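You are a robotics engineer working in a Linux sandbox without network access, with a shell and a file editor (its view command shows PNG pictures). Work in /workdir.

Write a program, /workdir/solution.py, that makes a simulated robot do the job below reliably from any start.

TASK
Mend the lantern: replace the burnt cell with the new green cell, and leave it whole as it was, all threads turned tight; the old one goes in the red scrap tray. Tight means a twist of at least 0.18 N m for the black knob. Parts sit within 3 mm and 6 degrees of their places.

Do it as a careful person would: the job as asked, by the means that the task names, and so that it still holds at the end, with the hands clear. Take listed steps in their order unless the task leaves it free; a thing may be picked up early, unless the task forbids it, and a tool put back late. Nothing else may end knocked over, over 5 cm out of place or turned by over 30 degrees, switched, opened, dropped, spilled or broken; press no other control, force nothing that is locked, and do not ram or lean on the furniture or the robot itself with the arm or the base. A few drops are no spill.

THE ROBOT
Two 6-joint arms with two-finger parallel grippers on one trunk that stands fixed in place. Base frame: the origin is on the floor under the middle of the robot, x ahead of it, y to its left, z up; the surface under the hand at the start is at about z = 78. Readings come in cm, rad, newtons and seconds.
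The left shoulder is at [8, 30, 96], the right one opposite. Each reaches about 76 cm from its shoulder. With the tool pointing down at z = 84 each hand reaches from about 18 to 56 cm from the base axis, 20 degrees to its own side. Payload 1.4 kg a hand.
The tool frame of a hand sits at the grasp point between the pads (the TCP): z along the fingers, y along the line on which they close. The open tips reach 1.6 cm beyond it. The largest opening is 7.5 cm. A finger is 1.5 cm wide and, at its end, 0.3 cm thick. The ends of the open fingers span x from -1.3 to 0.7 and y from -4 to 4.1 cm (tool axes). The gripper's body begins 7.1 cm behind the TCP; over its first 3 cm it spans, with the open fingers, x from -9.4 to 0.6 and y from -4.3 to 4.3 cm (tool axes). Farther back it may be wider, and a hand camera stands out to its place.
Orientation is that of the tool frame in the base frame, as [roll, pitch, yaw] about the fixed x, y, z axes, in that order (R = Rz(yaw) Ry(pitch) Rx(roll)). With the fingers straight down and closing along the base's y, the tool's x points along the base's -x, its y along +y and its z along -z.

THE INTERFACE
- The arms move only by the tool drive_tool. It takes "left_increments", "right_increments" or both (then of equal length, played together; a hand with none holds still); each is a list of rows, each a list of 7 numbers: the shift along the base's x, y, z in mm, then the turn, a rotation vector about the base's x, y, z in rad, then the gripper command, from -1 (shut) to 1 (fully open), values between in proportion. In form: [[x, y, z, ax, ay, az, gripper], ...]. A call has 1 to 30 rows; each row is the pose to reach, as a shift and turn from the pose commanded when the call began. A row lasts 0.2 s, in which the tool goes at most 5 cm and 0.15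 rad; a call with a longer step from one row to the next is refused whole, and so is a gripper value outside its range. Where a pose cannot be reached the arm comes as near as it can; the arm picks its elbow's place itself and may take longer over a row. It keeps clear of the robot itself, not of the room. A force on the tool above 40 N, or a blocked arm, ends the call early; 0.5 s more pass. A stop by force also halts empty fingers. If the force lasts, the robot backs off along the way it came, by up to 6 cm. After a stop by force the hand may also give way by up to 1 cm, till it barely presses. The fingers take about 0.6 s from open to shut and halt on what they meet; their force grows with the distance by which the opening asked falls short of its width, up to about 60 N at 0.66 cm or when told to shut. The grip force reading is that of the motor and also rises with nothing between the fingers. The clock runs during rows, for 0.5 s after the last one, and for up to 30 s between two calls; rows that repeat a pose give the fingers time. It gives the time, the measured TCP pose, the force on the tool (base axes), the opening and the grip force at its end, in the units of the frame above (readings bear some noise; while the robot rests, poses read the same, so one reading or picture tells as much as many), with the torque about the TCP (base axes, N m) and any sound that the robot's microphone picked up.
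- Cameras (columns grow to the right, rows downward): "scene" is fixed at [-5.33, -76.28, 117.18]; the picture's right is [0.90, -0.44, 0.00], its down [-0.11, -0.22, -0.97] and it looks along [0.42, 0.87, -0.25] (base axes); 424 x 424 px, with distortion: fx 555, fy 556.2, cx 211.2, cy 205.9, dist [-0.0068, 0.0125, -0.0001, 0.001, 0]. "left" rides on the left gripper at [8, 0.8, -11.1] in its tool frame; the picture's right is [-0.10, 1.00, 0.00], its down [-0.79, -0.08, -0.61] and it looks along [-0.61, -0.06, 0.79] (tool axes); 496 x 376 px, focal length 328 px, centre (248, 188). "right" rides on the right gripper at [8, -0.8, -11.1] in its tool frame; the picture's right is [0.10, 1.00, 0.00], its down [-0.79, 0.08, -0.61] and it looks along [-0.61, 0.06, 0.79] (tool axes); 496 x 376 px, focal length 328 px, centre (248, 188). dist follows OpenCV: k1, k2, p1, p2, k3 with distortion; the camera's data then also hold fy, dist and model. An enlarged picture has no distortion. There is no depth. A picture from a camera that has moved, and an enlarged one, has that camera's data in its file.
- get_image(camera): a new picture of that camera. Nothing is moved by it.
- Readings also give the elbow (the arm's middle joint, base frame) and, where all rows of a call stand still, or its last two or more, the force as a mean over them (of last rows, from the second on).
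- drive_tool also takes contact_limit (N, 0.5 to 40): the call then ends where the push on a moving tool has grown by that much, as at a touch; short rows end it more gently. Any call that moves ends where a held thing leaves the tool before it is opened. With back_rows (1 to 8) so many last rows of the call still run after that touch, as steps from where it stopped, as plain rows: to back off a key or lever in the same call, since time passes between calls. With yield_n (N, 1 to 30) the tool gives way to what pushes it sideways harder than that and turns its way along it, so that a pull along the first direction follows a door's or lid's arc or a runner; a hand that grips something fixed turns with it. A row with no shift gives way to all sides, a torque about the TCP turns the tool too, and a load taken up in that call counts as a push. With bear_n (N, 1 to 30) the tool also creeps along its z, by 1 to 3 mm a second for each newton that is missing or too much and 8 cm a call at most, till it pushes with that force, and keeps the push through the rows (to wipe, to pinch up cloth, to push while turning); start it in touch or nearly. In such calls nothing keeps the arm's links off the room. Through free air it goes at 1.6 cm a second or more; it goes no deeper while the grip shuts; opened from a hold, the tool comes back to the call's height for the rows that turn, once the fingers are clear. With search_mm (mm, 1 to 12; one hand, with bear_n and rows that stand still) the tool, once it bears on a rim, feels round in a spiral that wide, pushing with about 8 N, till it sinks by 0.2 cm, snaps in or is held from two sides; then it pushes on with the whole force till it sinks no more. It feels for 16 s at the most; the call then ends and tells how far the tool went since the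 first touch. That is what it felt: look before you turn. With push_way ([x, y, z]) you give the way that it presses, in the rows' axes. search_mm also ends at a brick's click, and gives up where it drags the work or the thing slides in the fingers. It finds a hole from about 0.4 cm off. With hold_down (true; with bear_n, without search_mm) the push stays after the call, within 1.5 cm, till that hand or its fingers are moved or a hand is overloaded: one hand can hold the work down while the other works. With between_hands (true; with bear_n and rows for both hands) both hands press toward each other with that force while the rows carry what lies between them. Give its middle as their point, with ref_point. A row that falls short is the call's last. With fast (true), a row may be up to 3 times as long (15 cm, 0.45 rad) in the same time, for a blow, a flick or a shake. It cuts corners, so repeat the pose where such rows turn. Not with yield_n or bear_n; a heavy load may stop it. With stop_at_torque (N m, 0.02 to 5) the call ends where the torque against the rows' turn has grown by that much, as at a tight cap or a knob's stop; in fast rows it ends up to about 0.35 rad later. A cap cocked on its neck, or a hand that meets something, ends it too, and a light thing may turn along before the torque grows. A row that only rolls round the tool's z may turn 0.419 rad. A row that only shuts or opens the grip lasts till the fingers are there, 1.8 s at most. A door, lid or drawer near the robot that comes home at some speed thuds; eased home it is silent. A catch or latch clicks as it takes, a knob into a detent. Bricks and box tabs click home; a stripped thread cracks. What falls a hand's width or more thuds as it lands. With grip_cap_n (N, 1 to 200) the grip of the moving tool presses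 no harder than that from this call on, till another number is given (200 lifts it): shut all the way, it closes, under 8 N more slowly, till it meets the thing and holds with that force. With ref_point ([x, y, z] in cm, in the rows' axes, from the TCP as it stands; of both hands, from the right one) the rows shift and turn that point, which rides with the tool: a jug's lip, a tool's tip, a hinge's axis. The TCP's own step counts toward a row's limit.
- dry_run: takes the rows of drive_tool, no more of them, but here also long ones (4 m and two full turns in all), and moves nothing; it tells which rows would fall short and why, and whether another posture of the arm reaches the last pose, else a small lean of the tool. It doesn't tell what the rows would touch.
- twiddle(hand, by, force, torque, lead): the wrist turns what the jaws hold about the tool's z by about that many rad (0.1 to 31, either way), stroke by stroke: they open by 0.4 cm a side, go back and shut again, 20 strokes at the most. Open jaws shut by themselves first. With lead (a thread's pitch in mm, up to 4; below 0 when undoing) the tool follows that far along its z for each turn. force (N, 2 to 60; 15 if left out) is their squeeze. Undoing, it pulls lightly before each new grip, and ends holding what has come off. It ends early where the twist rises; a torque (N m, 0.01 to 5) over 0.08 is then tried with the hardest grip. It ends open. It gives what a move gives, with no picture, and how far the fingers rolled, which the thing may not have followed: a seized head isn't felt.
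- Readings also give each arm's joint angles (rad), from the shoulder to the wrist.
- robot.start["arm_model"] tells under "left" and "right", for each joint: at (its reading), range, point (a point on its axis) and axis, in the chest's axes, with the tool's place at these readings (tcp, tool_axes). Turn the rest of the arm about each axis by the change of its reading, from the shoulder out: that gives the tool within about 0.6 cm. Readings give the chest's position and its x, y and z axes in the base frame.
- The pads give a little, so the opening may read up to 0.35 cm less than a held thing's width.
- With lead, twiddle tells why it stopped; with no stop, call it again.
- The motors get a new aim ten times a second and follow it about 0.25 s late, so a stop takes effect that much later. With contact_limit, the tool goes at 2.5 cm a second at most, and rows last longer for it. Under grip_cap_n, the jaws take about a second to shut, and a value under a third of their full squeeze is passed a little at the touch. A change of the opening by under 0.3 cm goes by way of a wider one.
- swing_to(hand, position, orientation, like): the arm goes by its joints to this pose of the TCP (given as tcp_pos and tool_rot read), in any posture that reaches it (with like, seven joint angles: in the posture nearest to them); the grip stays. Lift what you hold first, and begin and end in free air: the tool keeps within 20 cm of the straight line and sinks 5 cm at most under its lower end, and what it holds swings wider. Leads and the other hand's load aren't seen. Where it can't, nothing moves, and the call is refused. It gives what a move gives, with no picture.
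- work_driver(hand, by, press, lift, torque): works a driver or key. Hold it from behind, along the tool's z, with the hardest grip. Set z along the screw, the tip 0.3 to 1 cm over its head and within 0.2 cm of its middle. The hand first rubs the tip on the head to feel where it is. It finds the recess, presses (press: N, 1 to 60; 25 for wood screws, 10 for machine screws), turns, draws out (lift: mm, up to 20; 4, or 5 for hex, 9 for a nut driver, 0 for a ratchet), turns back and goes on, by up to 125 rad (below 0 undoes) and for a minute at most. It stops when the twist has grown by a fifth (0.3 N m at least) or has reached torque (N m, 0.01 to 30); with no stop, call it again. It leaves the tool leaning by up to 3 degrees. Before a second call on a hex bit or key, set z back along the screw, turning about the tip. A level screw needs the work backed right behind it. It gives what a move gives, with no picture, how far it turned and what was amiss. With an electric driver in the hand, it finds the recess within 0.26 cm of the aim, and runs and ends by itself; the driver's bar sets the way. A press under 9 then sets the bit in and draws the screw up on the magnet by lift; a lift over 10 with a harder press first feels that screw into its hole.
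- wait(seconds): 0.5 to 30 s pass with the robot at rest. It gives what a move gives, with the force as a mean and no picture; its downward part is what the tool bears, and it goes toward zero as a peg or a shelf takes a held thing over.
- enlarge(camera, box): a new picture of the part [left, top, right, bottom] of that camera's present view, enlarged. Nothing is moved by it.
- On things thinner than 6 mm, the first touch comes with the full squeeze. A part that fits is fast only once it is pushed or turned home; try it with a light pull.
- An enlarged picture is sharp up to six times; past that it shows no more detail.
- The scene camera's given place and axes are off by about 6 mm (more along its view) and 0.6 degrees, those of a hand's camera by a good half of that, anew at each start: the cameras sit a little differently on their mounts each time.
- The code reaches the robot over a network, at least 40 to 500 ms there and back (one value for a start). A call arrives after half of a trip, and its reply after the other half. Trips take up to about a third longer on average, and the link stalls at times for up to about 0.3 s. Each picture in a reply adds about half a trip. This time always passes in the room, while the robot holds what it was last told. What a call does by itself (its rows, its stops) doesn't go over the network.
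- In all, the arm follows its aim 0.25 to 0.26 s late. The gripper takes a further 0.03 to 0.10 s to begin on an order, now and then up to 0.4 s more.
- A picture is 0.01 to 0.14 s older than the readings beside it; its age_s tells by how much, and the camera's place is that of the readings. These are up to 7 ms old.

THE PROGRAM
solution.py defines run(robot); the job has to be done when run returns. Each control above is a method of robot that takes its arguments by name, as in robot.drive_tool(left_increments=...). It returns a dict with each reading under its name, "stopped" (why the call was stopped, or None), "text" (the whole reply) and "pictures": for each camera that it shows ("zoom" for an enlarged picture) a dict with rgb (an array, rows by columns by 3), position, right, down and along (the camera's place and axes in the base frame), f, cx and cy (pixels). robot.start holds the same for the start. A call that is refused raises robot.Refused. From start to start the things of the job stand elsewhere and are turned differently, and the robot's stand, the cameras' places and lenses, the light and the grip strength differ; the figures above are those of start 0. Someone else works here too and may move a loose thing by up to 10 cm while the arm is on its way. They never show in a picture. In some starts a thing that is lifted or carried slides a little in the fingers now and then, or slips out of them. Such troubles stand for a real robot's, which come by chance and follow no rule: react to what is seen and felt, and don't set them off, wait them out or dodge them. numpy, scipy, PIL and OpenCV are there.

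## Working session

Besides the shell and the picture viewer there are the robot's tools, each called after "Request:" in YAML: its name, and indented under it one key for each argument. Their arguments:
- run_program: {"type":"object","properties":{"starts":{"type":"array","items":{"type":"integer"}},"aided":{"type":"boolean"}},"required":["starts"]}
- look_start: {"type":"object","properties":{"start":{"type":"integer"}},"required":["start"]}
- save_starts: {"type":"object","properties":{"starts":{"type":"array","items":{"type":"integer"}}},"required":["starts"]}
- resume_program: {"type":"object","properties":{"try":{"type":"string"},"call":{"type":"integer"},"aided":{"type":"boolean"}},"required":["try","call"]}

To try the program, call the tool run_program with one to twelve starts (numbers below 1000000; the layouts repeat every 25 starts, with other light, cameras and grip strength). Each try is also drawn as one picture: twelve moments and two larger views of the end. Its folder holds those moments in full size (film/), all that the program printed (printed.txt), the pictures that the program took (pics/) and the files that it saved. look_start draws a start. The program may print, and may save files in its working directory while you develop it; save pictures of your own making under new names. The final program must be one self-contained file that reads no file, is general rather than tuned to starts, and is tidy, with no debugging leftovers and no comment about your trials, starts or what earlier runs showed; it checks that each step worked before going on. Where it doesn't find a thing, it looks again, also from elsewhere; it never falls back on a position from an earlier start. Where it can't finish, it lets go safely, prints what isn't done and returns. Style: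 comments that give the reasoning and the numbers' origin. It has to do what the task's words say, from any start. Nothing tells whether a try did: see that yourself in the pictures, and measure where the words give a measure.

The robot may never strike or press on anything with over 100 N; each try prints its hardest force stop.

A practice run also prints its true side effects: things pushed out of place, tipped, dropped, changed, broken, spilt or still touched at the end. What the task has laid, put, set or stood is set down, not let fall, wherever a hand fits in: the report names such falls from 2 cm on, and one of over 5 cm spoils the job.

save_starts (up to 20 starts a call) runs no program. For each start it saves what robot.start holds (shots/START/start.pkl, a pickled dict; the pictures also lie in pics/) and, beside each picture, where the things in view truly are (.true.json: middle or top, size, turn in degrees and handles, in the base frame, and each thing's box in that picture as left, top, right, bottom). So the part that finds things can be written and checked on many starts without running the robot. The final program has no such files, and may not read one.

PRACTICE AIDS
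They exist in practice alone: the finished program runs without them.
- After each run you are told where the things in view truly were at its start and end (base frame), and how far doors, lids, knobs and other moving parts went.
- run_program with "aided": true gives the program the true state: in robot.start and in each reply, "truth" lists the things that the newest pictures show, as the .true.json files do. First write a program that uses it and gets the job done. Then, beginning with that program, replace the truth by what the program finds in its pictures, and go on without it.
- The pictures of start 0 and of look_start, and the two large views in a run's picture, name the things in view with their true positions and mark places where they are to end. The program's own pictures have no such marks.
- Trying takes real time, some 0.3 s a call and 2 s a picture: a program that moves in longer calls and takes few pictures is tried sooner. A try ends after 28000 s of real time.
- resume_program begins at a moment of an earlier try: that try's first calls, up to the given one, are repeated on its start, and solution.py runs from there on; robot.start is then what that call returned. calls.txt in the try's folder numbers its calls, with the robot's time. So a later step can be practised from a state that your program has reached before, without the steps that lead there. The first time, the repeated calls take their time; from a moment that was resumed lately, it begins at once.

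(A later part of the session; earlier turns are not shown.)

```bash
cd /workdir; sed -n 1,420p src/job.py
```

```text
from arm import *

# ------------------------------------------------------------------------------------------------
# The bench: what stands where, how to find it, and how to get about between it all.
# ------------------------------------------------------------------------------------------------

SEEN = 0.55  # share of an outline that has to lie on edges; in the wrong place it is under 0.45
ROWS = 44  # cm of the bench's depth that are looked at
ROOM = 2.0  # cm to keep from things: the arm cuts corners by up to 1.5


class Part(Thing):
    """seat: its foot in the lantern. mouth: the height of its foot at which it can miss its hole.

    grip: height of the fingertips over its foot, where their gap reads that width; force and lean of that grip.
    """

    def __init__(self, name, cones, seat, mouth, grip, width, force, lean, where="lantern"):
        super().__init__(name, cones)
        self.seat, self.mouth, self.where = seat, mouth, where
        self.grip, self.width, self.force, self.lean = grip, width, force, lean
        self.misses = 0  # how often it has missed its hole

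    @property
    def clear(self):
        """The height of its foot from which on it is free of the lantern."""
        return self.mouth if self.seat[:2].any() else ROD_TOP

    @property
    def opening(self):
        return min(7.5, self.width + 2.6)

    def fills(self, gap):
        return -GAP_NOISE < gap - self.width < 0.5


def spots(step):
    """A grid, at the board's height, over all of the bench that the arm could work on."""
    return np.array(list(product(np.arange(20, 20 + ROWS, step), np.arange(-45, 66, step), [BOARD_Z])))


def depths(inside, step):
    """For a region of that grid, how far (cm) each spot is from the region's edge."""
    rows = inside.reshape(round(ROWS / step), -1).astype(np.uint8)
    return step * cv2.distanceTransform(np.pad(rows, 1), cv2.DIST_L2, 5)[1:-1, 1:-1].ravel()


def filled(inside):
    """The convex hull of a region of the 1 cm grid."""
    rows = inside.reshape(ROWS, -1).astype(np.uint8)
    return cv2.fillConvexPoly(rows, cv2.convexHull(cv2.findNonZero(rows)), 1).ravel() > 0 if rows.any() else inside


def upright(pose):
    return Pose(pose.p, turn(pose.yaw))


def ahead(tool):
    """The level way from the camera to the fingers."""
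    return unit(np.cross(tool.R[:, 1], UP))


def backed(tool, back, up):
    return tool.shifted(UP * up - ahead(tool) * back)


def apart(a, b):
    """Level distance."""
    return np.linalg.norm((a - b)[..., :2], axis=-1)


class Bench:
    def __init__(self, robot):
        self.hand = Hand(robot, "left", robot.start)
        # The tower is gripped by its sleeve, so that the loose globe rides on it. A lean of 30
        # degrees keeps the gripper's body off the rod's top when the fingertips are 9 cm under it.
        self.tower = Part("light tower", TOWER, UP * 4.8, ROD_TOP - 2.4, 1.1, 5.92, 20, 30)
        self.hat = Part("hat", HAT, UP * 11.5, ROD_TOP, 1.3, 2.3, 15, 25)
        self.knob = Part("knob", KNOB, UP * 13.8, ROD_TOP, 0.2, 2.7, 25, 25)
        self.burnt = Part("burnt cell", ANY_CELL, None, 5.0, 5.2, 1.73, 20, 30)
        self.new = Part("new cell", GREEN_CELL, None, 5.0, 5.2, 1.73, 20, 30, "lost")
        self.parts = [self.tower, self.hat, self.knob, self.burnt, self.new]
        self.body, self.button = None, None  # the lantern's pose, and its button's heading in that frame
        self.anchor = None  # joint angles at which it was seen in its own place, and its pose from that tool
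        self.carried = False  # whether the hand has moved the lantern since it was last seen
        self.held, self.in_hand, self.lean = None, None, None
        self.undone = 0.0  # degrees by which the knob is unscrewed
        self.tray = None  # places (x, y, distance from its rim)
        self.bare = np.zeros(len(spots(1)), bool)

    # What is known

    def note_home(self):
        self.anchor = self.hand.q + self.hand.slack, self.hand.tool().inv() @ self.body

    @property
    def home(self):
        """Where the lantern belongs. Learning shifts the believed frame, so this is kept by joint angles."""
        q, seen = self.anchor
        pose = self.hand.tool_at(q, 0, self.hand.errors) @ seen
        return Pose(at(pose.p, BOARD_Z), turn(pose.yaw))

    def seat(self, part):
        """Where a part's foot is in the lantern's frame. The knob rises on its thread."""
        return part.seat + UP * PITCH * np.clip(self.undone, 0, THREAD) / 360 * (part is self.knob)

    def lantern(self, without=None):
        """The body with what is on its rod. The knob only hides things, since its height varies."""
        cones = BODY + ROD
        for part in (self.tower, self.hat, self.knob):
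            if part.where == "lantern" and part is not without:
                cones = cones + lifted(looking(KNOB, None) if part is self.knob else part.cones, self.seat(part)[2])
        return Thing("lantern", cones, self.body)

    def seated(self, part):
        return self.body @ Pose(self.seat(part))

    def pose(self, part):
        if part is self.held:
            return self.hand.tool() @ self.in_hand
        return self.seated(part) if part.where == "lantern" else part.pose

    def loose(self, without=None):
        """The parts that are out of the lantern, with their poses."""
        return [part.placed(self.pose(part)) for part in self.parts
                if part is not without and part.where in ("board", "tray", "hand")]

    def cells(self, without=None):
        """The cells in the wells, once these have been found."""
        if self.burnt.seat is None or self.tower.where == "lantern":
            return []
        good = Thing("good cell", ANY_CELL, self.body @ Pose(self.burnt.seat * [-1, -1, 1]))
        return [good] + [cell.placed(self.pose(cell)) for cell in (self.burnt, self.new)
                         if cell.where == "lantern" and cell is not without]

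    def around(self, part):
        """Everything but this part."""
        return ([self.lantern(part)] if self.body else []) + self.loose(part) + self.cells(part)

    # Getting about

    def gaps(self, tool, things, gap=None):
        """How far the hand and its load are from each thing, and from low clutter (4 cm) on the board."""
        balls = self.hand.balls(gap or self.hand.gap)
        if self.held:
            r, top = self.held.radius, self.held.height
            rim = [self.in_hand(turn(a) @ [r, 0, z]) for a in range(0, 360, 45) for z in (0, top / 2, top)]
            balls = np.vstack([balls, np.c_[rim, np.zeros(len(rim))]])
        centres, radii = tool(balls[:, :3]), balls[:, 3]
        return np.array([np.min(thing.distance(centres) - radii) for thing in things]
                        + [np.min(centres[:, 2] - radii) - BOARD_Z - 4])

    def raised(self, tool, height, drawn_in):
        """The pose with the fingertips at least that high, and drawn in till it is within reach."""
        tool = tool.shifted(UP * max(0, BOARD_Z + height - tool(TIP)[2]))
        inward = unit((self.hand.shoulder - tool.p) * [1, 1, 0])
        for by in range(drawn_in, 25, 2):
            if self.hand.reaches(tool.shifted(inward * by)):
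                return tool.shifted(inward * by)
        return tool

    def plan(self, goal):
        """The lowest of some ways that keeps clear, and by how much; near its ends it only has to gain room."""
        here, things = self.hand.tool(), self.around(self.held)
        ends = [(end.p, self.gaps(end, things)) for end in (here, goal)]
        best = [goal], -np.inf
        for drawn_in, height in [(0, 0), *product((0, 8, 16), (9, 13, 17, 21, 24))]:
            way = [self.raised(end, height, drawn_in) for end in (here, goal) if height] + [goal]
            tools = line([here, *way], 1.5)
            spare = min(np.min(self.gaps(tool, things) - np.min(
                [np.minimum(gaps + 0.3 * np.linalg.norm(tool.p - p), ROOM) for p, gaps in ends], 0)) for tool in tools)
            if spare > best[1] and self.hand.reaches(*way, *tools[2::3], spare=-1):
                best = way, spare
            if best[1] > -0.3:
                break
        return best

    def travel(self, goal):
        way, spare = self.plan(goal)
        if spare < -ROOM - 1:
            raise Trouble("there is no clear way for the hand")
        self.hand.go(*way, step=2.5 if self.held else 3.5)

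    def viewpoint(self, point, yaw, lean, distance):
        """Tool pose from which the camera sees a point: between the fingers, or below a held part."""
        eye = self.hand.eye
        return self.hand.aimed(point, yaw, lean, eye(distance * unit(np.array([0, -0.35 if self.held else 0, 1]))))

    def face(self, thing, yaws, leans=(15, 25, 5, 35)):
        """Takes the camera to where it has an open view of a thing. Tells whether there is such a place."""
        others = [other for other in self.around(self.held) if np.linalg.norm(other.pose.p - thing.pose.p) > 2.5]
        marks = thing.pose(np.outer([0.1, 0.5, 0.9], UP * thing.height))
        for distance, yaw, lean in product((28, 35, 43), yaws, [self.lean] if self.held else leans):
            tool = self.viewpoint(marks[1], yaw, lean, distance)
            if (self.gaps(tool, [thing, *others]).min() > ROOM and self.hand.reaches(tool)
                    and not any(other.hides(tool(self.hand.eye.p), marks).any() for other in others)):
                self.travel(tool)
                return True
        return False

    def lookouts(self, first=-22):
        """Pictures of the whole bench, beginning at that heading from the shoulder, then past the lantern's sides."""
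        hand = self.hand
        for radius, lean in ((22, 12), (32, 20)):
            for bearing in sorted((15, -22, -58), key=lambda b: abs(b - first)):
                self.travel(hand.aimed(at(hand.shoulder + turn(bearing) @ [radius, 0, 0], BOARD_Z + 23), 0, lean))
                yield hand.look()
            for yaw in (45, -45) if self.body else ():
                if self.face(self.lantern(), (yaw, 0.6 * yaw), (25, 35)):
                    yield hand.look()

    # Finding

    def find(self, thing, doubt, first=-22):
        """Searches the bench for an upright thing; the camera's place is in doubt by so many cm.

        The leaflet has pictures of the parts, so a find counts only if it holds from another side.
        The bench's legs are as slim and green as a cell, so the search keeps near the board, once that
        is known, and a cell has to end at its foot.
        """
        margin = max(0.35, thing.radius / 6)
        board = spots(1)[self.bare if self.bare.any() else slice(None), 0]

        def others():
            return [other for other in self.around(None) if other.name != thing.name]

        def fit(view, pose, shift):
            pose, share = view.fit(thing.placed(pose), others(), (shift, shift, doubt / 2, 2 * doubt, 2 * doubt))
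            shown = len(view.outline(thing.placed(pose), others())[0]) / len(thing.placed(pose).outline(view.pose.p)[0])
            green = np.median(view.value("green", pose(np.outer(np.linspace(0.1, 0.9, 9), UP * thing.height)))) > 0.15
            before = pose.p + unit((view.pose.p - pose.p) * [1, 1, 0]) * (thing.radius + 1)
            endless = thing.radius < 1 and view.value("green", before[None])[0] > 0.15
            taken = any(other.distance(pose.p[None]) < 0.5 for other in others())
            if taken or endless or (green != (thing is self.new) and thing in (self.new, self.burnt, self.knob)):
                return 0, pose
            return share * min(1, shown / 0.6), pose  # one straight edge isn't a thing

        for view in self.lookouts(first):
            feet = spots(1.4 * margin)
            feet = feet[(feet[:, 0] > board.min() - 4) & (feet[:, 0] < board.max() + 3)]
            for other in others():
                feet = feet[other.distance(feet) > thing.radius]
            fits = [fit(view, Pose(foot), 0.8) for foot in view.search(thing, feet, margin)]
            for share, pose in sorted(fits, key=lambda found: -found[0])[:2]:
                if share > 0.65 and self.face(thing.placed(pose), (25, -25, 45, -45, 0)):
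                    share, pose = fit(self.hand.look(), pose, doubt)
                    if share > 0.7:
                        return pose
        raise Trouble(f"the {thing.name} cannot be found")

    def find_part(self, part):
        first = heading(part.pose.p - self.hand.shoulder) if part.pose else -22
        part.pose, part.where = self.find(part, 1.0, first), "board"

    def see_lantern(self, doubt, learn=False, view=None, without=None):
        """Updates the lantern's pose, which is in doubt by so many cm. Returns the picture.

        without: a part on it that may not be on its seat, and so only hides things.
        """
        view, lantern = view or self.hand.look(), self.lantern(without)
        others = self.loose() + self.cells() + ([without.placed(self.seated(without))] if without else [])
        middle = 9.0 if self.tower.where == "lantern" else 5.0
        tilt = 1 + 2 * doubt if learn else 0.5
        expected = Pose(at(self.body(UP * middle), BOARD_Z), turn(self.body.yaw))
        spread = np.array([doubt, doubt, max(0.3, doubt / 2), tilt, tilt])
        pose, share = view.fit(lantern.placed(expected), others, spread)
        if share < 0.75 and doubt > 0.5:  # a wide fit can catch on the leaflet's drawings behind it
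            pose, share = max((pose, share), view.fit(lantern.placed(expected), others, spread / 3), key=itemgetter(1))
        if share < SEEN:
            raise Trouble("the lantern isn't where it was")
        if self.anchor and angle(pose.axis, UP) > 5:  # once the arm is known, an upright one reads under 3
            raise Trouble("the lantern doesn't stand upright")
        self.body = self.hand.learn_upright(view, pose, middle) if learn else pose
        self.carried = False
        return view

    def glance(self, doubt, view=None):
        """The same from close by, where a held part may hide too much: then the pose stays as it is."""
        with suppress(Trouble):
            self.see_lantern(doubt, view=view)

    def see_part(self, part, doubt):
        if part.where == "lantern":
            return self.see_lantern(doubt)
        view = self.hand.look()
        pose, share = view.fit(part.placed(upright(part.pose)), self.around(part),
                               (doubt, doubt, max(0.3, doubt / 2), 0.7, 0.7))
        if share < SEEN:
            part.where = "lost"
            raise Trouble(f"the {part.name} isn't where it was")
        part.pose = pose
        return view

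    def see_held(self):
        """Measures how the part sits in the fingers. It is midway between them, but may slide and swing."""
        hand, part = self.hand, self.held
        if not part.fills(hand.gap):
            raise Trouble(f"the {part.name} has left the fingers")
        tool, pose = hand.tool(), self.pose(part)
        view = hand.look(pose(UP * part.height / 2), max(part.radius, part.height / 2) + 1.5)
        # One picture tells distance poorly, so the wide fit counts only where it is clearly better.
        near, wide = (view.fit(part.placed(pose), [], spread, tool.R[:, 1])
                      for spread in ((0.2, 0.07, 0.2, 1.5, 1.5), (0.7, 0.07, 0.7, 8, 1.5)))
        found, share = wide if wide[1] > near[1] + 0.12 else near
        if share > SEEN:
            self.in_hand = tool.inv() @ found

    def seat_miss(self, part):
        """By how much (cm) a part on the lantern stands higher than its seat; None if it isn't there."""
        view, cones, least = self.see_lantern(0.6, without=part), part.cones, SEEN
        if part.seat[:2].any():  # of a cell only the top shows, against green; the empty well gives up to 0.6
            cones, least = [c._replace(look="any", z0=max(c.z0, 4.0)) for c in GREEN_CELL], 0.66
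        pose, share = view.fit(Thing(part.name, cones, self.seated(part)), self.around(part), (0.07, 0.07, 0.4, 1, 1))
        return self.body.inv()(pose.p)[2] - self.seat(part)[2] if share > least else None

    def see_button(self, view):
        """Tells how the lantern is turned from its button, if that shows: a black spot in the green wall."""
        angles = heading(self.body.inv()(view.pose.p)) + np.arange(-56, 57, 1.0)

        def green(aside, up):
            points = self.body([turn(a + aside) @ BUTTON + UP * up for a in angles])
            return np.where(view.shows(view.project(points)), view.value("green", points), np.nan)

        # It is 20 degrees wide and 1.1 cm high, and is set against the wall on all its sides.
        score = np.nan_to_num(np.min([green(*step) for step in ((-15, 0), (15, 0), (0, -0.85), (0, 0.9))], 0)
                              - np.mean([green(aside, 0) for aside in (-5, 0, 5)], 0))
        if score.max() < 0.12:
            return False
        found = np.mean(angles[score > 0.7 * score.max()])
        self.button = found if self.button is None else self.button
        self.turn_frame(found - self.button)
        return True

    def turn_frame(self, degrees):
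        self.body = self.body @ Pose(R=turn(degrees))

    def review_lantern(self, yaws=(0, 25, -25), without=None):
        """Steps back for a full view of the lantern. Tells whether its button showed."""
        self.face(self.lantern(), yaws)
        self.hand.doubt_spot(1.0)
        return self.see_button(self.see_lantern(1.0, learn=True, without=without))

    def see_cells(self, headings, sides=(0, 180)):
        """Which of these headings in the lantern's frame suits cells on those sides of the rod; and the picture."""
        view = self.see_lantern(0.2, view=self.hand.look(self.body(UP * 5), 4.5))
        lantern = self.lantern()

        def score(degrees):
            cells = [Thing("cell", ANY_CELL, self.body @ Pose(turn(degrees + side) @ WELL)) for side in sides]
            outlines = [view.outline(cell, [lantern, *(c for c in cells if c is not cell)], True) for cell in cells]
            points, normals, looks = map(np.concatenate, zip(*outlines))
            return view.match(points[None], normals[None], looks, 0.12)[0]

        best = max(headings, key=score)
        if score(best) < 0.55:
            raise Trouble("the cells don't show")
        return best, view

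    def see_burnt_well(self):
        """The heading of the burnt cell: of the two, it is the one whose top isn't green."""
        self.review_lantern()
        best, view = self.see_cells(range(0, 180, 4))
        # Glare and the terminal take up much of a top, so its greenest quarter counts: 0.3, against 0.05.
        rim = np.array([turn(a) @ [r, 0, 6.4] for a in range(0, 360, 20) for r in (0.7, 0.85)])
        green = [np.percentile(view.value("green", self.body(turn(best + k) @ WELL + rim)), 75) for k in (0, 180)]
        if abs(green[0] - green[1]) < 0.12:
            raise Trouble("the burnt cell cannot be told from the good one")
        return best + 180 * int(np.argmin(green))

    def review_cells(self):
        """Tells from the cells of the open lantern, if they show, whether it has been turned a little."""
        if self.cells():
            well = heading(self.burnt.seat)
            with suppress(Trouble):
                found, _ = self.see_cells(well + np.arange(-40, 41, 2), (180, 0)[:len(self.cells())])
                self.turn_frame(found - well)

    def see_tray(self, view):
        """Notes the tray's inside, if it shows: the places that look red both at its foot and at its rim."""
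        places = spots(0.5)
        halfway = places + UP * TRAY_RIM / 2
        depth = depths(view.shows(view.project(halfway)) & (view.value("red", halfway) > 0.4), 0.5)
        if depth.max() < 2:
            return False
        # The fingers may cut it in pieces, so its shape is the hull of all the red within its own length.
        middle = places[np.argmax(depth)]
        pixels = np.argwhere((view.maps["red"] > 0.4) & (view.covered == 0))[:, ::-1]
        rays = view.ray(pixels.astype(float))
        hits = view.pose.p + rays * ((BOARD_Z + TRAY_RIM / 2 - view.pose.p[2]) / rays[:, 2:])
        shape = np.zeros_like(view.covered)
        cv2.fillConvexPoly(shape, cv2.convexHull(pixels[apart(hits, middle) < 15].astype(np.int32)), 1)
        shape[[0, -1]] = shape[:, [0, -1]] = 0
        inside = np.all([view.sample(shape, view.project(places + UP * z)[None])[0] > 0 for z in (0, TRAY_RIM)], 0)
        depth = depths(inside, 0.5)
        if not 4 < depth.max() < 8:  # the whole tray gives 6
            return False
        self.tray = np.c_[places[:, :2], depth][depth > 0]
        return True

    def tray_holds_cell(self, view):
        """Whether the tray's floor shows red, with a dark patch of a quarter of a cell's size (3 cm2) or more."""
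        floor = np.array([at(place, BOARD_Z + TRAY_FLOOR) for place in self.tray if place[2] > 1])
        floor = floor[view.shows(view.project(floor))]
        if not len(floor):
            return False
        dark = view.value("dark", floor)
        return np.mean(view.value("red", floor) > 0.3) > 0.4 and np.sum(dark > np.median(dark) + 0.2) >= 12

    def face_tray(self):
        x, y, _ = self.tray[np.argmax(self.tray[:, 2])]
        tray = Thing("tray", [Cone(0, TRAY_RIM, 6, 6, None)], Pose([x, y, BOARD_Z]))
        return self.face(tray, (0, 20, -20)) and self.see_tray(self.hand.look())

    def find_tray(self):
        """Looks at the tray from near by; it is searched for if it isn't known, or has been moved."""
        if self.tray is None or not self.face_tray():
            if not any(self.see_tray(view) for view in self.lookouts(-58)):
                raise Trouble("the scrap tray cannot be found")
            self.face_tray()
```

```bash
cd /workdir; sed -n 421,800p src/job.py
```

```text
    def see_board(self, view):
        """Notes where the board is bare: as grey as most of it, and not much darker."""
        places = spots(1)
        shown = view.shows(view.project(places))
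        near = shown & (np.abs(places - self.home.p)[:, :2] < [9, 30]).all(1)
        if near.sum() > 150:
            green, red, dark = (values - np.median(values[near]) for values in
                                (view.value(look, places) for look in ("green", "red", "dark")))
            self.bare |= shown & (np.abs(green) < 0.06) & (np.abs(red) < 0.08) & (dark < 0.22)

    def map_board(self, pictures=2):
        self.bare[:] = False
        for view in islice(self.lookouts(15), pictures):
            self.see_board(view)
        # The floor is grey too; the board is the patch round the lantern.
        patches = cv2.connectedComponents(self.bare.reshape(ROWS, -1).astype(np.uint8), connectivity=4)[1].ravel()
        near = self.bare & (apart(spots(1), self.body.p) < 10)
        self.bare &= patches == np.bincount(patches[near], minlength=1).argmax()

    def ground_is(self, view, foot, radius, red):
        """Whether the ground round a place is all the tray's red, or all the board's grey, as far as it shows."""
        points = foot + [turn(a) @ [r, 0, 0] for a in range(0, 360, 15) for r in np.arange(0.5, radius, 0.5)]
        shown = view.shows(view.project(points))
        for thing in self.around(None):
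            shown &= ~thing.swollen(0.3).hides(view.pose.p, points)
        if shown.sum() < 10:
            return True
        greens, reds, darks = (view.value(look, points[shown]) for look in ("green", "red", "dark"))
        return np.mean((greens > 0.15) | ((reds > 0.25) != red) | (darks > np.median(darks) + 0.45)) < 0.15


# ------------------------------------------------------------------------------------------------
# Handling: taking, setting down, threading on, and turning the knob.
# ------------------------------------------------------------------------------------------------

STAND_OFF = np.array([5.0, 4.0])  # back and up from a grip: the fingers are clear and the camera sees it all
YAWS = (0, 15, -15, 30, -30, 45, -45, 60, -60, 80, -80)
LEANS = (30, 36, 42, 48, 54)  # the more the tool leans, the farther it reaches: from 60 to 70 cm


class Handling(Bench):
    def __init__(self, robot):
        super().__init__(robot)
        self.span = 0  # degrees that the hand can swing round the lantern, to either side

    def pinch(self, point, yaw, lean):
        """Tool pose for a grip with the fingertips level with a point on a round thing's axis."""
        return backed(self.hand.aimed(point, yaw, lean), 0.35, 0)  # the middle of the pads lies ahead of the tips

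    def carrying(self, foot, yaw):
        """Tool pose with the held part upright and its foot there."""
        tool = self.hand.aimed(foot, yaw, self.lean, self.in_hand.p)
        return tool.turned(rot(swing((tool @ self.in_hand).axis, UP)), foot)

    def room(self, part, foot, yaw, lean):
        """How much room the open hand has at a part that stands there; below 0 if it is out of reach."""
        grip = self.pinch(foot + UP * part.grip, yaw, lean)
        tools = [backed(grip, *STAND_OFF * share) for share in (0, 0.5, 1)]
        things = self.loose(part) if apart(foot, self.body.p) < 3 else self.around(part)
        room = min(self.gaps(tool, things, part.opening)[:-1].min(initial=ROOM) for tool in tools)
        return room if self.hand.reaches(*tools, backed(grip, 0, 1.5)) else -1.0

    def way_in(self, part, foot, leans, yaws=YAWS):
        """The first of these leans and yaws at which the hand gets at a part."""
        for lean, need, yaw in product(leans, (1.5, 0.4), yaws):
            if self.room(part, foot, yaw, lean) > need:
                return yaw, lean
        raise Trouble(f"the hand cannot get at the {part.name}")

    def facing_well(self):
        """The yaw at which the rod is straight behind the burnt cell's well, between the fingers."""
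        well = self.body(self.burnt.seat)
        return wrap(heading(self.body(UP * WELL[2]) - well) - heading(well - self.hand.shoulder))

    def hold(self, part, pose):
        """Notes a part as held: the closing fingers have centred it and stood it square to them."""
        tool = self.hand.tool()
        pose = tool.inv() @ upright(pose)
        self.in_hand = Pose(pose.p * [1, 0, 1], rot(swing(pose.axis, unit(pose.axis * [1, 0, 1]))) @ pose.R)
        self.held, self.lean, part.where = part, angle(tool.axis, -UP), "hand"

    def take(self, part, yaw, lean):
        """Grips a part, looking again on the way in, and lifts it clear."""
        hand = self.hand

        def grip(share):
            return backed(self.pinch(self.pose(part)(UP * part.grip), yaw, lean), *STAND_OFF * share)

        hand.open(part.opening)
        self.travel(grip(1))
        self.see_part(part, 1.0)
        hand.go(grip(0.7), grip(0.25), step=1.5)
        self.see_part(part, 0.3)
        hand.settle(grip(0))
        # Should the part slip out, the fingers must not go on to catch the globe (5.4 cm) or the rod (0.55).
        hand.shut(part.force, 5.55 if part is self.tower else part.width - 0.85)
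        if not part.fills(hand.gap):
            part.pose, part.where = self.pose(part), "lost"
            raise Trouble(f"the fingers missed the {part.name}")
        self.hold(part, self.pose(part))
        self.lift()

    def foot_height(self):
        return self.body.inv()(self.pose(self.held).p)[2]

    def lift(self):
        """Lifts the held part off the board, or straight out of the lantern, and backs away."""
        hand, tool = self.hand, self.hand.tool()
        if apart(self.pose(self.held).p, self.body.p) > 3:
            up = max(0.0, 4 - self.foot_height())
            hand.go(backed(tool, 0, 0.3 * up), backed(tool, 3, up), step=1.0)
        else:
            up = max(0.8, self.held.clear + 1.3 - self.foot_height())
            hand.go(backed(tool, 0, 0.8), step=0.4, rest=0)
            hand.go(backed(tool, 0, up), step=1.0)
            hand.go(backed(tool, 4, up), step=1.5)
        self.see_held()

    def lower(self, goal, slack=0.6):
        """Goes down to a pose and on, till the arm stays 3 mm above its aim: then the load is borne."""
        hand = self.hand
        for depth in (slack, slack + 0.5, slack + 1.0):
            hand.go(goal.shifted(-UP * depth), step=0.4, press=0.5)
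            above = hand.tool().p[2] - goal.p[2]
            if above > 1.2:
                raise Trouble("something is in the way of the load")
            if above > 0.3 - depth:
                return
        raise Trouble("nothing bears the load where it should")

    def let_go(self, where):
        """Opens the fingers without a jerk and backs them out."""
        hand, part = self.hand, self.held
        hand.relax()
        part.pose = self.pose(part)
        hand.open(part.opening)
        part.where, self.held = where, None
        # Up first: on a cell in its well, the fingertips are only 6 mm above the body's rim.
        hand.go(backed(hand.tool(), 0, 1.2), backed(hand.tool(), *STAND_OFF), step=0.8)

    def set_down(self, foot, where):
        """Stands the held part on the board or in the tray."""
        hand, part = self.hand, self.held
        self.travel(backed(self.carrying(foot, 0), 2, 4.5))
        self.see_held()
        if not self.ground_is(hand.look(), foot, part.radius + 1.2, where == "tray"):
            self.bare &= apart(spots(1), foot) > 1.5
            raise Trouble(f"the place for the {part.name} isn't free")
        goal = self.carrying(foot, 0)
        hand.go(backed(goal, 0, 1.5), step=1.5)
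        self.lower(goal)
        self.let_go(where)

    def free_spot(self, part, lean, things, margin):
        """A bare spot near the lantern and at mid reach (40 cm), out of the hand's way to the lantern."""
        feet, shoulder = spots(1), self.hand.shoulder
        aside = np.abs((feet - self.body.p) @ unit(np.cross(UP, self.body.p - shoulder)))
        good = ((depths(self.bare, 1) > part.radius + 1 + margin) & (aside > part.radius + 3 + 2 * margin)
                & (feet[:, 0] < self.home.p[0] + 7 - 2 * margin))  # the leaflet stands 14 cm behind its place
        for thing in things:
            good &= thing.distance(feet) > part.radius + 1.5 + margin * (3 if thing.height > 5 else 2)
        cost = apart(feet, self.body.p) + 0.5 * np.abs(apart(feet, shoulder) - 40)
        return next((foot for foot in feet[good][np.argsort(cost[good])][:60]
                     if self.room(part, foot, 0, lean) > margin), None)

    def park(self):
        """Stands the held part on the board, and leaves the best spots to the larger parts still to come."""
        part = self.held
        coming = [other for other in (self.tower, self.hat) if other.where == "lantern"]
        for margin, planned in ((1.5, coming), (0.7, coming), (0.7, []), (0.1, [])):
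            things = self.around(part)
            for other in [*planned, part]:
                foot = self.free_spot(other, self.lean if other is part else other.lean, things, margin)
                if foot is None:
                    break
                things.append(other.placed(Pose(foot)))
            else:
                self.set_down(foot, "board")
                return self.see_part(part, 0.5)
        self.map_board(5)
        raise Trouble(f"there is no room to put the {part.name} down")

    def fetch(self, part, lean):
        """Takes a part from the board. One that needs more lean than is wanted is brought nearer first."""
        for _ in range(2):
            if part is not self.held:
                self.take(part, *self.way_in(part, part.pose.p, [lean] + [more for more in LEANS if more > lean]))
            if self.lean < lean + 4:
                return
            self.park()
        raise Trouble(f"the {part.name} cannot be taken as it is needed")

    def line_up(self, part, yaw, nudge):
        """Brings the held part's foot over its hole. Returns the tool's pose for any height of that foot."""
        hand, hover = self.hand, part.clear + 0.8

        def over(height):
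            point = self.body(at(part.seat, part.mouth))
            return backed(self.carrying(point + UP * (height - part.mouth), yaw), -nudge, 0)

        # From 6 cm back the body shows under the part, and its size tells its distance.
        self.travel(backed(over(hover), 6, 0.5))
        self.see_held()
        self.see_lantern(1.0)
        hand.go(backed(over(hover), 3, 0.3), step=1.5)
        self.glance(0.25)
        hand.go(over(hover), step=1.0)
        self.glance(0.1)
        hand.settle(over(hover), 0.08, 3)
        return over

    def insert(self, part, yaw, nudge=0.0):
        """Lowers the held part into its seat and lets go.

        Distance is what one camera tells worst, so after a miss the aim is farther or nearer, in steps
        as wide as the hole's chamfer.
        """
        hand = self.hand
        over = self.line_up(part, yaw, nudge + (0, 0.2, -0.2, 0.4, -0.4)[part.misses % 5])
        hand.go(over(part.mouth + 0.4), step=0.7, rest=1)
        hand.go(over(part.mouth - 1.3), step=0.3, press=0.5)
        self.glance(0.3)
        if self.foot_height() > part.mouth - 0.75:
            part.misses += 1
            self.lift()
            if part is self.new:  # it has swung by some 5 degrees, which hardly shows: it has to be taken afresh
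                self.park()
            raise Trouble(f"the {part.name} doesn't go in")
        hand.go(over(part.seat[2] + 0.8), step=0.7, press=0.5)
        self.lower(over(part.seat[2]))
        self.let_go("lantern")

    # Turning about the lantern's axis

    def plan_strokes(self, need=80, also=()):
        """The least lean at which the hand swings so far round the knob, else the one at which it swings farthest."""
        hand = self.hand
        self.span = 0
        for lean in (15, 20, 25, 30, 35, 40):
            span = 100
            for place, side in product((self.body.p, *also), (-1, 1)):
                q = hand.posture
                for yaw in range(0, span + 5, 5):
                    q, spare = hand.motors(self.pinch(place + UP * 15.5, side * yaw, lean), q)
                    if spare < 0.1:
                        span = yaw - 5
                        break
            if span > self.span + 5:
                self.span, self.knob.lean = span, lean
            if self.span >= need:
                return
        if self.span < 20:
            raise Trouble("the lantern is out of reach")

    def on_axis(self, height, yaw):
        return self.pinch(self.body(UP * height), yaw, self.knob.lean)

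    def knob_level(self):
        return self.seat(self.knob)[2] + self.knob.grip

    def yaw(self):
        return wrap(heading(ahead(self.hand.tool())) - heading(self.body.p - self.hand.shoulder))

    def swing(self, height, yaw, step, **options):
        """Swings the hand round the lantern's axis, at so many degrees a row. Returns how far it went."""
        start = self.yaw()
        n = int(abs(yaw - start) / step) + 1
        shares = np.r_[np.arange(n) / n, 1 - 0.3 / n, 1] if n > 1 else [1]
        self.hand.follow([self.on_axis(height, start + (yaw - start) * s) for s in shares], **options)
        return self.yaw() - start

    def straddle(self, height, opening=5.5):
        """Brings the open fingers to either side of the lantern's axis."""
        hand = self.hand
        hand.open(opening)
        self.travel(backed(self.on_axis(height, 0), *STAND_OFF))
        hand.doubt_spot(1.0)
        self.see_lantern(1.0, learn=True)
        hand.go(self.on_axis(height, 0), step=1.5)

    def regrip(self, height, yaw, width, force):
        """With the open fingers on the axis: swings to a yaw, looks, and grips."""
        hand = self.hand
        self.swing(height, yaw, 12, fast=True)
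        hand.doubt_spot(0.3)
        self.see_lantern(0.6, learn=True)
        hand.settle(self.on_axis(height, yaw))
        hand.shut(force)
        if hand.gap < width - 1.5:  # they are on the bare rod
            self.knob.where = "lost"
        if abs(hand.gap - width) > 0.5:
            raise Trouble("the fingers missed their hold on the lantern")

    def release(self):
        self.hand.relax()
        self.hand.open(5.5)

    def leave(self, height):
        """Lets go of the lantern's axis and backs out."""
        self.release()
        self.swing(height, 0, 12, fast=True)
        self.hand.go(backed(self.hand.tool(), *STAND_OFF))

    def shift_lantern(self, degrees, place):
        """Lifts the lantern by its knob or its rod, turns it by up to so many degrees, and stands it at a place."""
        hand = self.hand
        whole = self.knob.where == "lantern"
        height, width, weight = (self.knob_level(), self.knob.width, WHOLE) if whole else (11.3, 0.5, STRIPPED)
        bearing = heading(place - hand.shoulder) - heading(self.body.p - hand.shoulder)  # the arm turns it that far
        self.plan_strokes(max(45, abs(degrees - bearing) / 2), [place])
        half = np.clip((degrees - bearing) / 2, -self.span, self.span)
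        self.straddle(height)
        self.regrip(height, -half, width, 40)
        start, n = self.body, int(abs(half) / 3 + apart(place, self.body.p)) + 4
        hand.go(self.on_axis(height + 1, -half), step=0.4, press=-weight)
        path = []
        for share in (1 - np.cos(np.pi * np.arange(1, n + 1) / n)) / 2:  # eased, since it hangs like a pendulum
            self.body = start.shifted(at(place - start.p, 0) * share)
            path.append(self.on_axis(height + 1, half * (2 * share - 1)))
        self.turn_frame(2 * half + bearing)
        self.carried = True
        hand.follow(path, -weight)
        hand.go(self.on_axis(height, half), step=0.4, press=-weight)
        self.lower(self.on_axis(height, half), 0.5)
        self.leave(height)

    def knob_comes_off(self):
        """With the knob gripped: lifts it by 1.2 cm, and sees whether the lantern stays behind."""
        hand, yaw = self.hand, self.yaw()
        level = max(self.knob_level(), self.body.inv()(hand.tool()(TIP))[2])
        in_hand = hand.tool().inv() @ self.pose(self.knob)
        hand.go(self.on_axis(level + 1.2, yaw), step=0.4)
        hand.settle(self.on_axis(level + 1.2, yaw), 0.25)
        view, knob = hand.look(), hand.tool() @ in_hand
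        # One fit starts from the lantern on the board, one from the lantern hanging on the knob.
        rise = self.body.inv()(knob.p)[2] - self.seat(self.knob)[2]
        pose, _ = max((view.fit(self.lantern(self.knob).placed(self.body.raised(h)), [self.knob.placed(knob)],
                                (0.3, 0.3, 0.4, 1.5, 1.5)) for h in (0, rise)), key=itemgetter(1))
        if pose.inv()(knob.p)[2] > ROD_TOP + 0.1:
            self.hold(self.knob, knob)
            self.swing(level + 2, yaw, 6, rest=0)
            self.swing(level + 2, 0, 8)
            self.lift()
        else:
            hand.go(self.on_axis(self.knob_level() + 0.2, yaw), step=0.4, press=-WHOLE)
            hand.go(self.on_axis(self.knob_level() - 0.1, yaw), step=0.4)
        return self.knob is self.held


# ------------------------------------------------------------------------------------------------
# The job. Each step starts from whatever state the parts are in, so it can be done again.
# ------------------------------------------------------------------------------------------------

# Grip and downward press (N) while turning the knob. Only its friction on the board holds the body:
# about 0.02 N m for each N, so the press is what lets the knob be loosened and tightened.
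EASY, HARD = (40, 18), (60, 27)
# Readings of the twist (N m). The joints' friction gives up to 0.15 on a free thread, so FIRM is a
# true 0.2 or more, and TIGHT 0.27: half as much again as is asked for.
SNUG, FIRM, TIGHT = 0.26, 0.35, 0.42


class Job(Handling):
    def __init__(self, robot):
        super().__init__(robot)
        self.robot, self.mount_known = robot, False
        self.work_place = None  # where the lantern stands while it is open
        self.jolted = False  # whether there has been trouble since the globe was last on its seat for sure

    def get_ready(self):
        """Takes the idle right hand away from the tray, and lifts the left one over the lantern's height."""
        right = Hand(self.robot, "right", self.robot.start)
        right.go(right.aimed(right.tool().p + [-3, 0, 8], 0, 12), right.aimed(right.tool().p + [-14, -7, 12], 0, 15))
        hand = self.hand
        self.mount_known = hand.learn_mount(hand.look())
        hand.go(hand.aimed(hand.tool().p + [-4, 0, 10], 0, 15))

    def study(self):
        """Learns the arm's errors from five views of the lantern; three will do."""
        hand, views = self.hand, 0
        hand.doubt_spot(10)
```

```bash
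cd /workdir; sed -n 801,1200p src/job.py
```

```text
        for yaw, lean, distance in ((0, 20, 32), (-45, 25, 28), (0, 3, 28), (45, 25, 28), (0, 30, 26)):
            tool = self.viewpoint(self.body(UP * 8.5), yaw, lean, distance)
            if hand.reaches(tool):
                self.travel(tool)
                self.mount_known = self.mount_known or hand.learn_mount(hand.look())
                with suppress(Trouble):
                    self.see_button(self.see_lantern(2.0, learn=True))
                    views += 1
        if views < 3:
            raise Trouble("the lantern doesn't show well enough")

    def survey(self):
        self.body = self.find(self.lantern(), 2.5)
        self.hand.errors[SPOT] = self.body.p[:2]
        self.study()
        self.note_home()
        self.map_board()

    def locate_cell(self):
        if self.new.where == "lost":
            self.find_part(self.new)

    def work_spot(self):
        """A bare spot 35 to 38 cm from the shoulder, with a clear way to it and room round it, if there is one.

        The lantern walks toward the robot by up to 3 cm while its knob is turned, so it keeps 8 cm
        from the board's edge where it can.
        """
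        feet, here, cell = spots(1), self.body.p, self.new.pose.p
        free = self.bare | (apart(feet, here) < 7)  # nearer than that, the lantern hides and shades the board
        reach, inland = apart(feet, self.hand.shoulder), depths(filled(self.bare), 1)
        good = (depths(free, 1) > 4.6) & (inland > 5.5) & (reach < apart(here, self.hand.shoulder) - 2)
        cost = (np.maximum(np.abs(reach - 35), 1) + 2 * np.maximum(reach - 38, 0) + 2 * np.maximum(8 - inland, 0)
                + 0.1 * apart(feet, here) + 0.5 * np.maximum(13 - apart(feet, cell), 0))
        for foot in feet[good][np.argsort(cost[good])]:
            way = np.linspace(here, foot, 20)
            if (apart(way[:, None], feet[~free]).min() > 4.5
                    and apart(way, cell).min() > min(apart(here, cell) - 0.5, 7)):
                return foot
        return None

    def bring_near(self):
        """Beyond 38 cm the hand has to lean so far that pressing on the knob would tip or drag the lantern."""
        place = self.work_spot() if apart(self.body.p, self.hand.shoulder) > 38.5 else None
        if place is not None:
            self.shift_lantern(0, place)
            self.study()
            self.map_board()
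        self.work_place = self.body.p

    def keep_place(self):
        """Between two strokes: stands the lantern back if it has walked, as long as the knob can bear it."""
        if apart(self.body.p, self.work_place) > 2.5 and self.undone < THREAD - 180:
            self.leave(self.knob_level())
            self.shift_lantern(0, self.work_place)
            self.plan_strokes()
            self.straddle(self.knob_level())

    def unscrew(self):
        hand, knob = self.hand, self.knob
        self.plan_strokes()
        self.straddle(self.knob_level())
        force, press = HARD
        for _ in range(THREAD // self.span):  # strokes for twice the thread's length
            self.regrip(self.knob_level(), -self.span, knob.width, force)
            hand.follow([self.on_axis(self.knob_level(), -self.span)], press)
            turned = self.swing(self.knob_level(), self.span, 7, press=press, rest=1)
            # While the twist stays high it is the body that turns, not the knob.
            stuck = hand.twist < -SNUG - 0.05
            force, press = HARD if stuck else EASY
            self.undone += turned * (not stuck)
            hand.follow([self.on_axis(self.knob_level(), self.span)], rest=0)
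            # The body creeps along by a degree or two a stroke, so the thread seems a little longer.
            if self.undone > THREAD + 30 and self.knob_comes_off():
                return
            hand.open(5.5)
            self.keep_place()
        raise Trouble("the knob doesn't come off")

    def take_off(self, part):
        if part is self.knob:
            self.unscrew()
        elif part.seat[:2].any():
            self.take(part, self.facing_well(), part.lean)
        else:
            self.take(part, *self.way_in(part, self.pose(part).p, (part.lean, part.lean + 6)))

    def strip(self, part):
        if part.where == "lantern":
            if part is not self.knob:
                self.review_lantern()  # the body may have been turned a little with the knob
            self.take_off(part)
        if part is self.held:
            self.park()

    def turn_to_burnt_cell(self):
        """Turns the body till the burnt cell is on the hand's side of the rod: only there can it be gripped."""
        for _ in range(4):
            well = self.see_burnt_well()
            if self.burnt.seat is None:
                self.burnt.seat = self.new.seat = turn(well) @ WELL
            self.turn_frame(well - heading(self.burnt.seat))
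            if abs(self.facing_well()) < 20:
                return
            self.shift_lantern(-self.facing_well(), self.work_place)
        raise Trouble("the lantern doesn't turn")

    def tray_place(self, lean, depth=3):
        """The place deepest inside the tray at which the burnt cell can be stood with that lean."""
        places = self.tray[self.tray[:, 2] >= depth]
        for place in places[np.argsort(-places[:, 2])][::3]:
            foot = at(place, BOARD_Z + TRAY_FLOOR)
            grip = self.pinch(foot + UP * self.burnt.grip, 0, lean)
            if self.hand.reaches(backed(grip, 0, 1.5), backed(grip, 2, 4.5)):
                return foot
        return None

    def scrap(self):
        cell = self.burnt
        if cell.where == "tray":
            return
        if cell is not self.held:
            if cell.where == "lantern":
                self.turn_to_burnt_cell()
            self.find_tray()
            # The cell stays upright, so the lean of its grip sets the reach; it may swing by 5 degrees.
            cell.lean = next((lean for depth, lean in product((4.5, 3), LEANS)
                              if lean >= cell.lean and self.tray_place(lean - 5, depth) is not None), LEANS[-1])
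            if cell.where == "lantern":
                self.take_off(cell)
            else:
                self.fetch(cell, cell.lean)
        self.find_tray()
        foot = self.tray_place(min(self.lean, angle(self.in_hand.axis, -UP)) - 2)
        if foot is None:
            cell.lean += 6
            self.park()
            raise Trouble("the tray is out of reach")
        self.set_down(foot, "tray")
        if not self.tray_holds_cell(self.hand.look()):
            cell.where = "lost"
            raise Trouble("the burnt cell isn't in the tray")

    def check_seat(self, part):
        """Looks, if need be from two places, whether a part is down on its seat, and takes it out if it isn't."""
        # The fit is good to 1 mm, but reads the knob 1.5 mm high where it meets the hat.
        limit = 0.35 if part is self.knob else 0.22
        for again in (False, True):
            if again:
                self.review_lantern((25, -25, 0), part)
                self.review_cells()
            miss = self.seat_miss(part)
            if miss is not None and miss < limit:
                return
        if miss is None:
            part.where = "lost"
        else:
            self.take_off(part)
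        raise Trouble(f"the {part.name} doesn't sit in its place")

    def load(self):
        cell = self.new
        if cell.where != "lantern":
            self.fetch(cell, cell.lean)
            self.insert(cell, self.facing_well(), 0.12)  # a held cell is seen too far off by so much, as measured
        self.check_seat(cell)

    def restore(self, fully=True):
        """Turns the lantern as it stood, and stands it where it stood if fully, else on its work place."""
        for _ in range(5):
            seen = self.review_lantern() or self.button is None
            if abs(wrap(self.home.yaw - self.body.yaw)) < 10 and not seen:
                # The button should have shown. If it isn't to a side either, a third of a turn is tried.
                if not any(self.review_lantern((yaw, 0.6 * yaw)) for yaw in (50, -50)):
                    self.turn_frame(-120)
            off, place = wrap(self.home.yaw - self.body.yaw), self.home.p if fully else self.work_place
            if abs(off) < 10 and apart(place, self.body.p) < 1.5:
                return
            self.shift_lantern(off, place)
        raise Trouble("the lantern doesn't stand as it stood")

    def mount(self, part):
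        if part.where != "lantern":
            self.fetch(part, part.lean)
            foot = self.body(part.seat)
            # It is round, but goes back turned as it was where that is little trouble.
            as_it_was = np.clip(wrap(self.body.yaw - (self.carrying(foot, 0) @ self.in_hand).yaw), -60, 60)
            self.insert(part, self.way_in(part, foot, [self.lean], (as_it_was, *YAWS))[0])
        self.check_seat(part)

    def centre_globe(self):
        """Nips the globe lightly from two sides, twice over: that brings it onto the axis, where it drops home."""
        hand = self.hand
        self.plan_strokes(45)
        self.straddle(GLOBE_GRIP, 7.5)
        for yaw in np.clip([0, -45, 45, -45, 45], -self.span, self.span):
            self.swing(GLOBE_GRIP, yaw, 8)
            self.glance(0.3)
            hand.settle(self.on_axis(GLOBE_GRIP, yaw), 0.08, 3)
            hand.shut(4)
            if hand.gap < 5:
                raise Trouble("the globe isn't on the tower")
            hand.open(7.5)
        self.swing(GLOBE_GRIP, 0, 8)
        hand.go(backed(hand.tool(), *STAND_OFF), step=1.5)
        self.jolted = False

    def cover(self):
        """The globe only stands on the tower; a jolt can leave it off its seat, and the hat high on it."""
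        if self.jolted and self.hat.where != "lantern":
            if self.held:
                self.park()
            self.centre_globe()
        self.mount(self.hat)

    def start_knob(self):
        """Sets the knob on the rod, where it sinks by 4 mm, and turns it on till it bears the lantern."""
        hand, knob = self.hand, self.knob
        self.fetch(knob, knob.lean)
        # The hole takes the rod from 1.7 mm off, and the soft arm draws in by 1 mm as it goes down.
        for nudge in (0.1, 0.3, -0.1, 0.1, 0.5, -0.3):
            self.undone = THREAD
            over = self.line_up(knob, 0, nudge)
            hand.go(over(knob.mouth - 1.0), step=0.3, press=0.5)
            self.glance(0.2, hand.look(self.body(UP * 13), 4.5))
            if self.foot_height() > ROD_TOP - 0.12:  # it has not sunk, but stands on the rod's end
                self.lift()
                continue
            knob.where, self.held = "lantern", None
            hand.follow([self.on_axis(self.knob_level(), 0)], 12)
            self.undone += self.swing(self.knob_level(), -self.span, 7, press=12)
            hand.follow([self.on_axis(self.knob_level(), -self.span)], rest=0)
            if not self.knob_comes_off():
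                return self.release()
        raise Trouble("the knob doesn't go on the rod")

    def screw(self):
        hand, knob = self.hand, self.knob
        self.plan_strokes()
        if knob.where == "lantern":
            self.straddle(self.knob_level())
        else:
            self.start_knob()
        snug, firm = False, 0
        while self.undone > -THREAD:
            force, press = HARD if snug or self.undone < 2 * self.span + 30 else EASY
            self.regrip(self.knob_level(), self.span, knob.width, force)
            hand.follow([self.on_axis(self.knob_level(), self.span)], press)
            while self.yaw() > 6 - self.span:
                # From the seat on, the twist grows by 0.1 N m in 8 degrees: that is the step near it.
                step = 8 if snug else max(8, abs(self.undone + 30) - 50)
                goal = max(self.yaw() - step - 2 * snug, -self.span)  # the wrist gives by 2 degrees
                self.undone += min(-2, self.swing(self.knob_level(), goal, 7, press=press, rest=1))
                snug = hand.twist > SNUG or (snug and hand.twist > SNUG - 0.1)
                firm += hand.twist > FIRM
                if hand.twist > TIGHT or firm > 12:  # after so many steps, it is the body that gives way
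                    self.leave(self.knob_level())
                    self.undone = 0.0
                    return self.check_seat(knob)
                # A tool that has strayed from the axis is dragging the lantern: it has to grip afresh.
                if self.undone < -THREAD or apart(hand.tool().p, self.on_axis(0, self.yaw()).p) > 0.9:
                    break
            self.release()
            self.keep_place()
        self.undone = THREAD
        raise Trouble("the knob doesn't get tight")

    def withdraw(self):
        hand = self.hand
        hand.open(7.5)
        self.travel(hand.aimed(at(hand.shoulder + [22, 0, 0], BOARD_Z + 22), 0, 15))

    def back_off(self, height):
        """Backs the hand out and up, to at least that height, and to no less than 20 cm from the shoulder."""
        tool = self.hand.tool()
        back = min(STAND_OFF[0], apart(tool.p, self.hand.shoulder) - 20)
        self.hand.go(self.raised(backed(tool, back, STAND_OFF[1]), height, 0), step=1.5)

    def free_hand(self):
        """After trouble: keeps what is still held, lets go of anything else, and backs away."""
        hand = self.hand
        hand.relax()
        if self.held and not self.held.fills(hand.gap):
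            self.held.pose, self.held.where, self.held = self.pose(self.held), "lost", None
        if self.held:
            self.lift()
        else:
            hand.open(7.5)
            self.back_off(0)
        if hand.astray:
            self.back_off(12)
            hand.find_command()

    def find_lantern(self, without):
        """Searches for a lantern that has gone from its place. If someone else has moved it, it belongs there."""
        before, carried = self.body, self.carried
        self.body = Pose(self.find(self.lantern(), 1.0).p, before.R)
        self.hand.doubt_spot(10)
        self.review_lantern(without=without)
        if apart(before.p, self.body.p) > 3 and not carried:
            self.work_place = self.body.p
            if apart(before.p, self.home.p) < 3:
                self.note_home()

    def take_stock(self, yaw):
        """After trouble: looks from that side where the lantern is, and finds whatever has gone missing."""
        self.jolted |= self.tower.where != "lantern" or self.hat.where != "lantern"
        lost = [part for part in self.parts if part.where == "lost"]
        # A part may have dropped back into the lantern, and the hand gone on by 6 cm before it was missed.
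        back = next((part for part in lost if part.pose and part.seat is not None
                     and apart(part.pose.p, self.body.p) < 8), None)
        try:
            self.review_lantern((yaw, 0, 25, -25), back)
        except Trouble:
            self.find_lantern(back)
        if not (self.held or back):
            self.review_cells()
        for part in lost:
            if part is back and self.seat_miss(part) is not None:
                part.where = "lantern"
            else:
                self.find_part(part)

    def steps(self):
        return [("get the arms ready", self.get_ready),
                ("find the lantern", self.survey),
                ("find the new cell", self.locate_cell),
                ("bring the lantern near", self.bring_near),
                ("take off the knob", lambda: self.strip(self.knob)),
                ("take off the hat", lambda: self.strip(self.hat)),
                ("take off the light tower", lambda: self.strip(self.tower)),
                ("put the burnt cell in the tray", self.scrap),
                ("put in the new cell", self.load),
                ("turn the lantern back", lambda: self.restore(fully=False)),
                ("put on the light tower", lambda: self.mount(self.tower)),
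                ("put on the hat", self.cover),
                ("screw the knob tight", self.screw),
                ("stand the lantern as it stood", self.restore),
                ("take the hand away", self.withdraw)]

    def attempt(self, step):
        """Does a step, and after trouble gets back to a known state and does it again."""
        for tries in range(9):
            try:
                if tries:
                    self.free_hand()
                    if self.anchor:
                        self.take_stock(YAWS[tries - 1])
                return step()
            except (Trouble, self.robot.Refused) as trouble:
                last = trouble
        raise Trouble(last)

    def give_up(self):
        """Stands what is held on the board, and takes the hand away. Tells whether that worked."""
        for _ in range(3):
            with suppress(Trouble, self.robot.Refused):
                self.free_hand()
                if self.held:
                    self.park()
                self.withdraw()
                return True
        return False


def run(robot):
    job = Job(robot)
    steps = job.steps()
    for done, (_, step) in enumerate(steps):
        try:
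            job.attempt(step)
        except Exception as trouble:  # whatever it is, the hand must not be left holding or pressing
            print(f"Gave up: {trouble}. Not done: {', '.join(name for name, _ in steps[done:])}.")
            if not job.give_up():
                print("The hand could not be got clear.")
            return
    print("The lantern is mended.")
```

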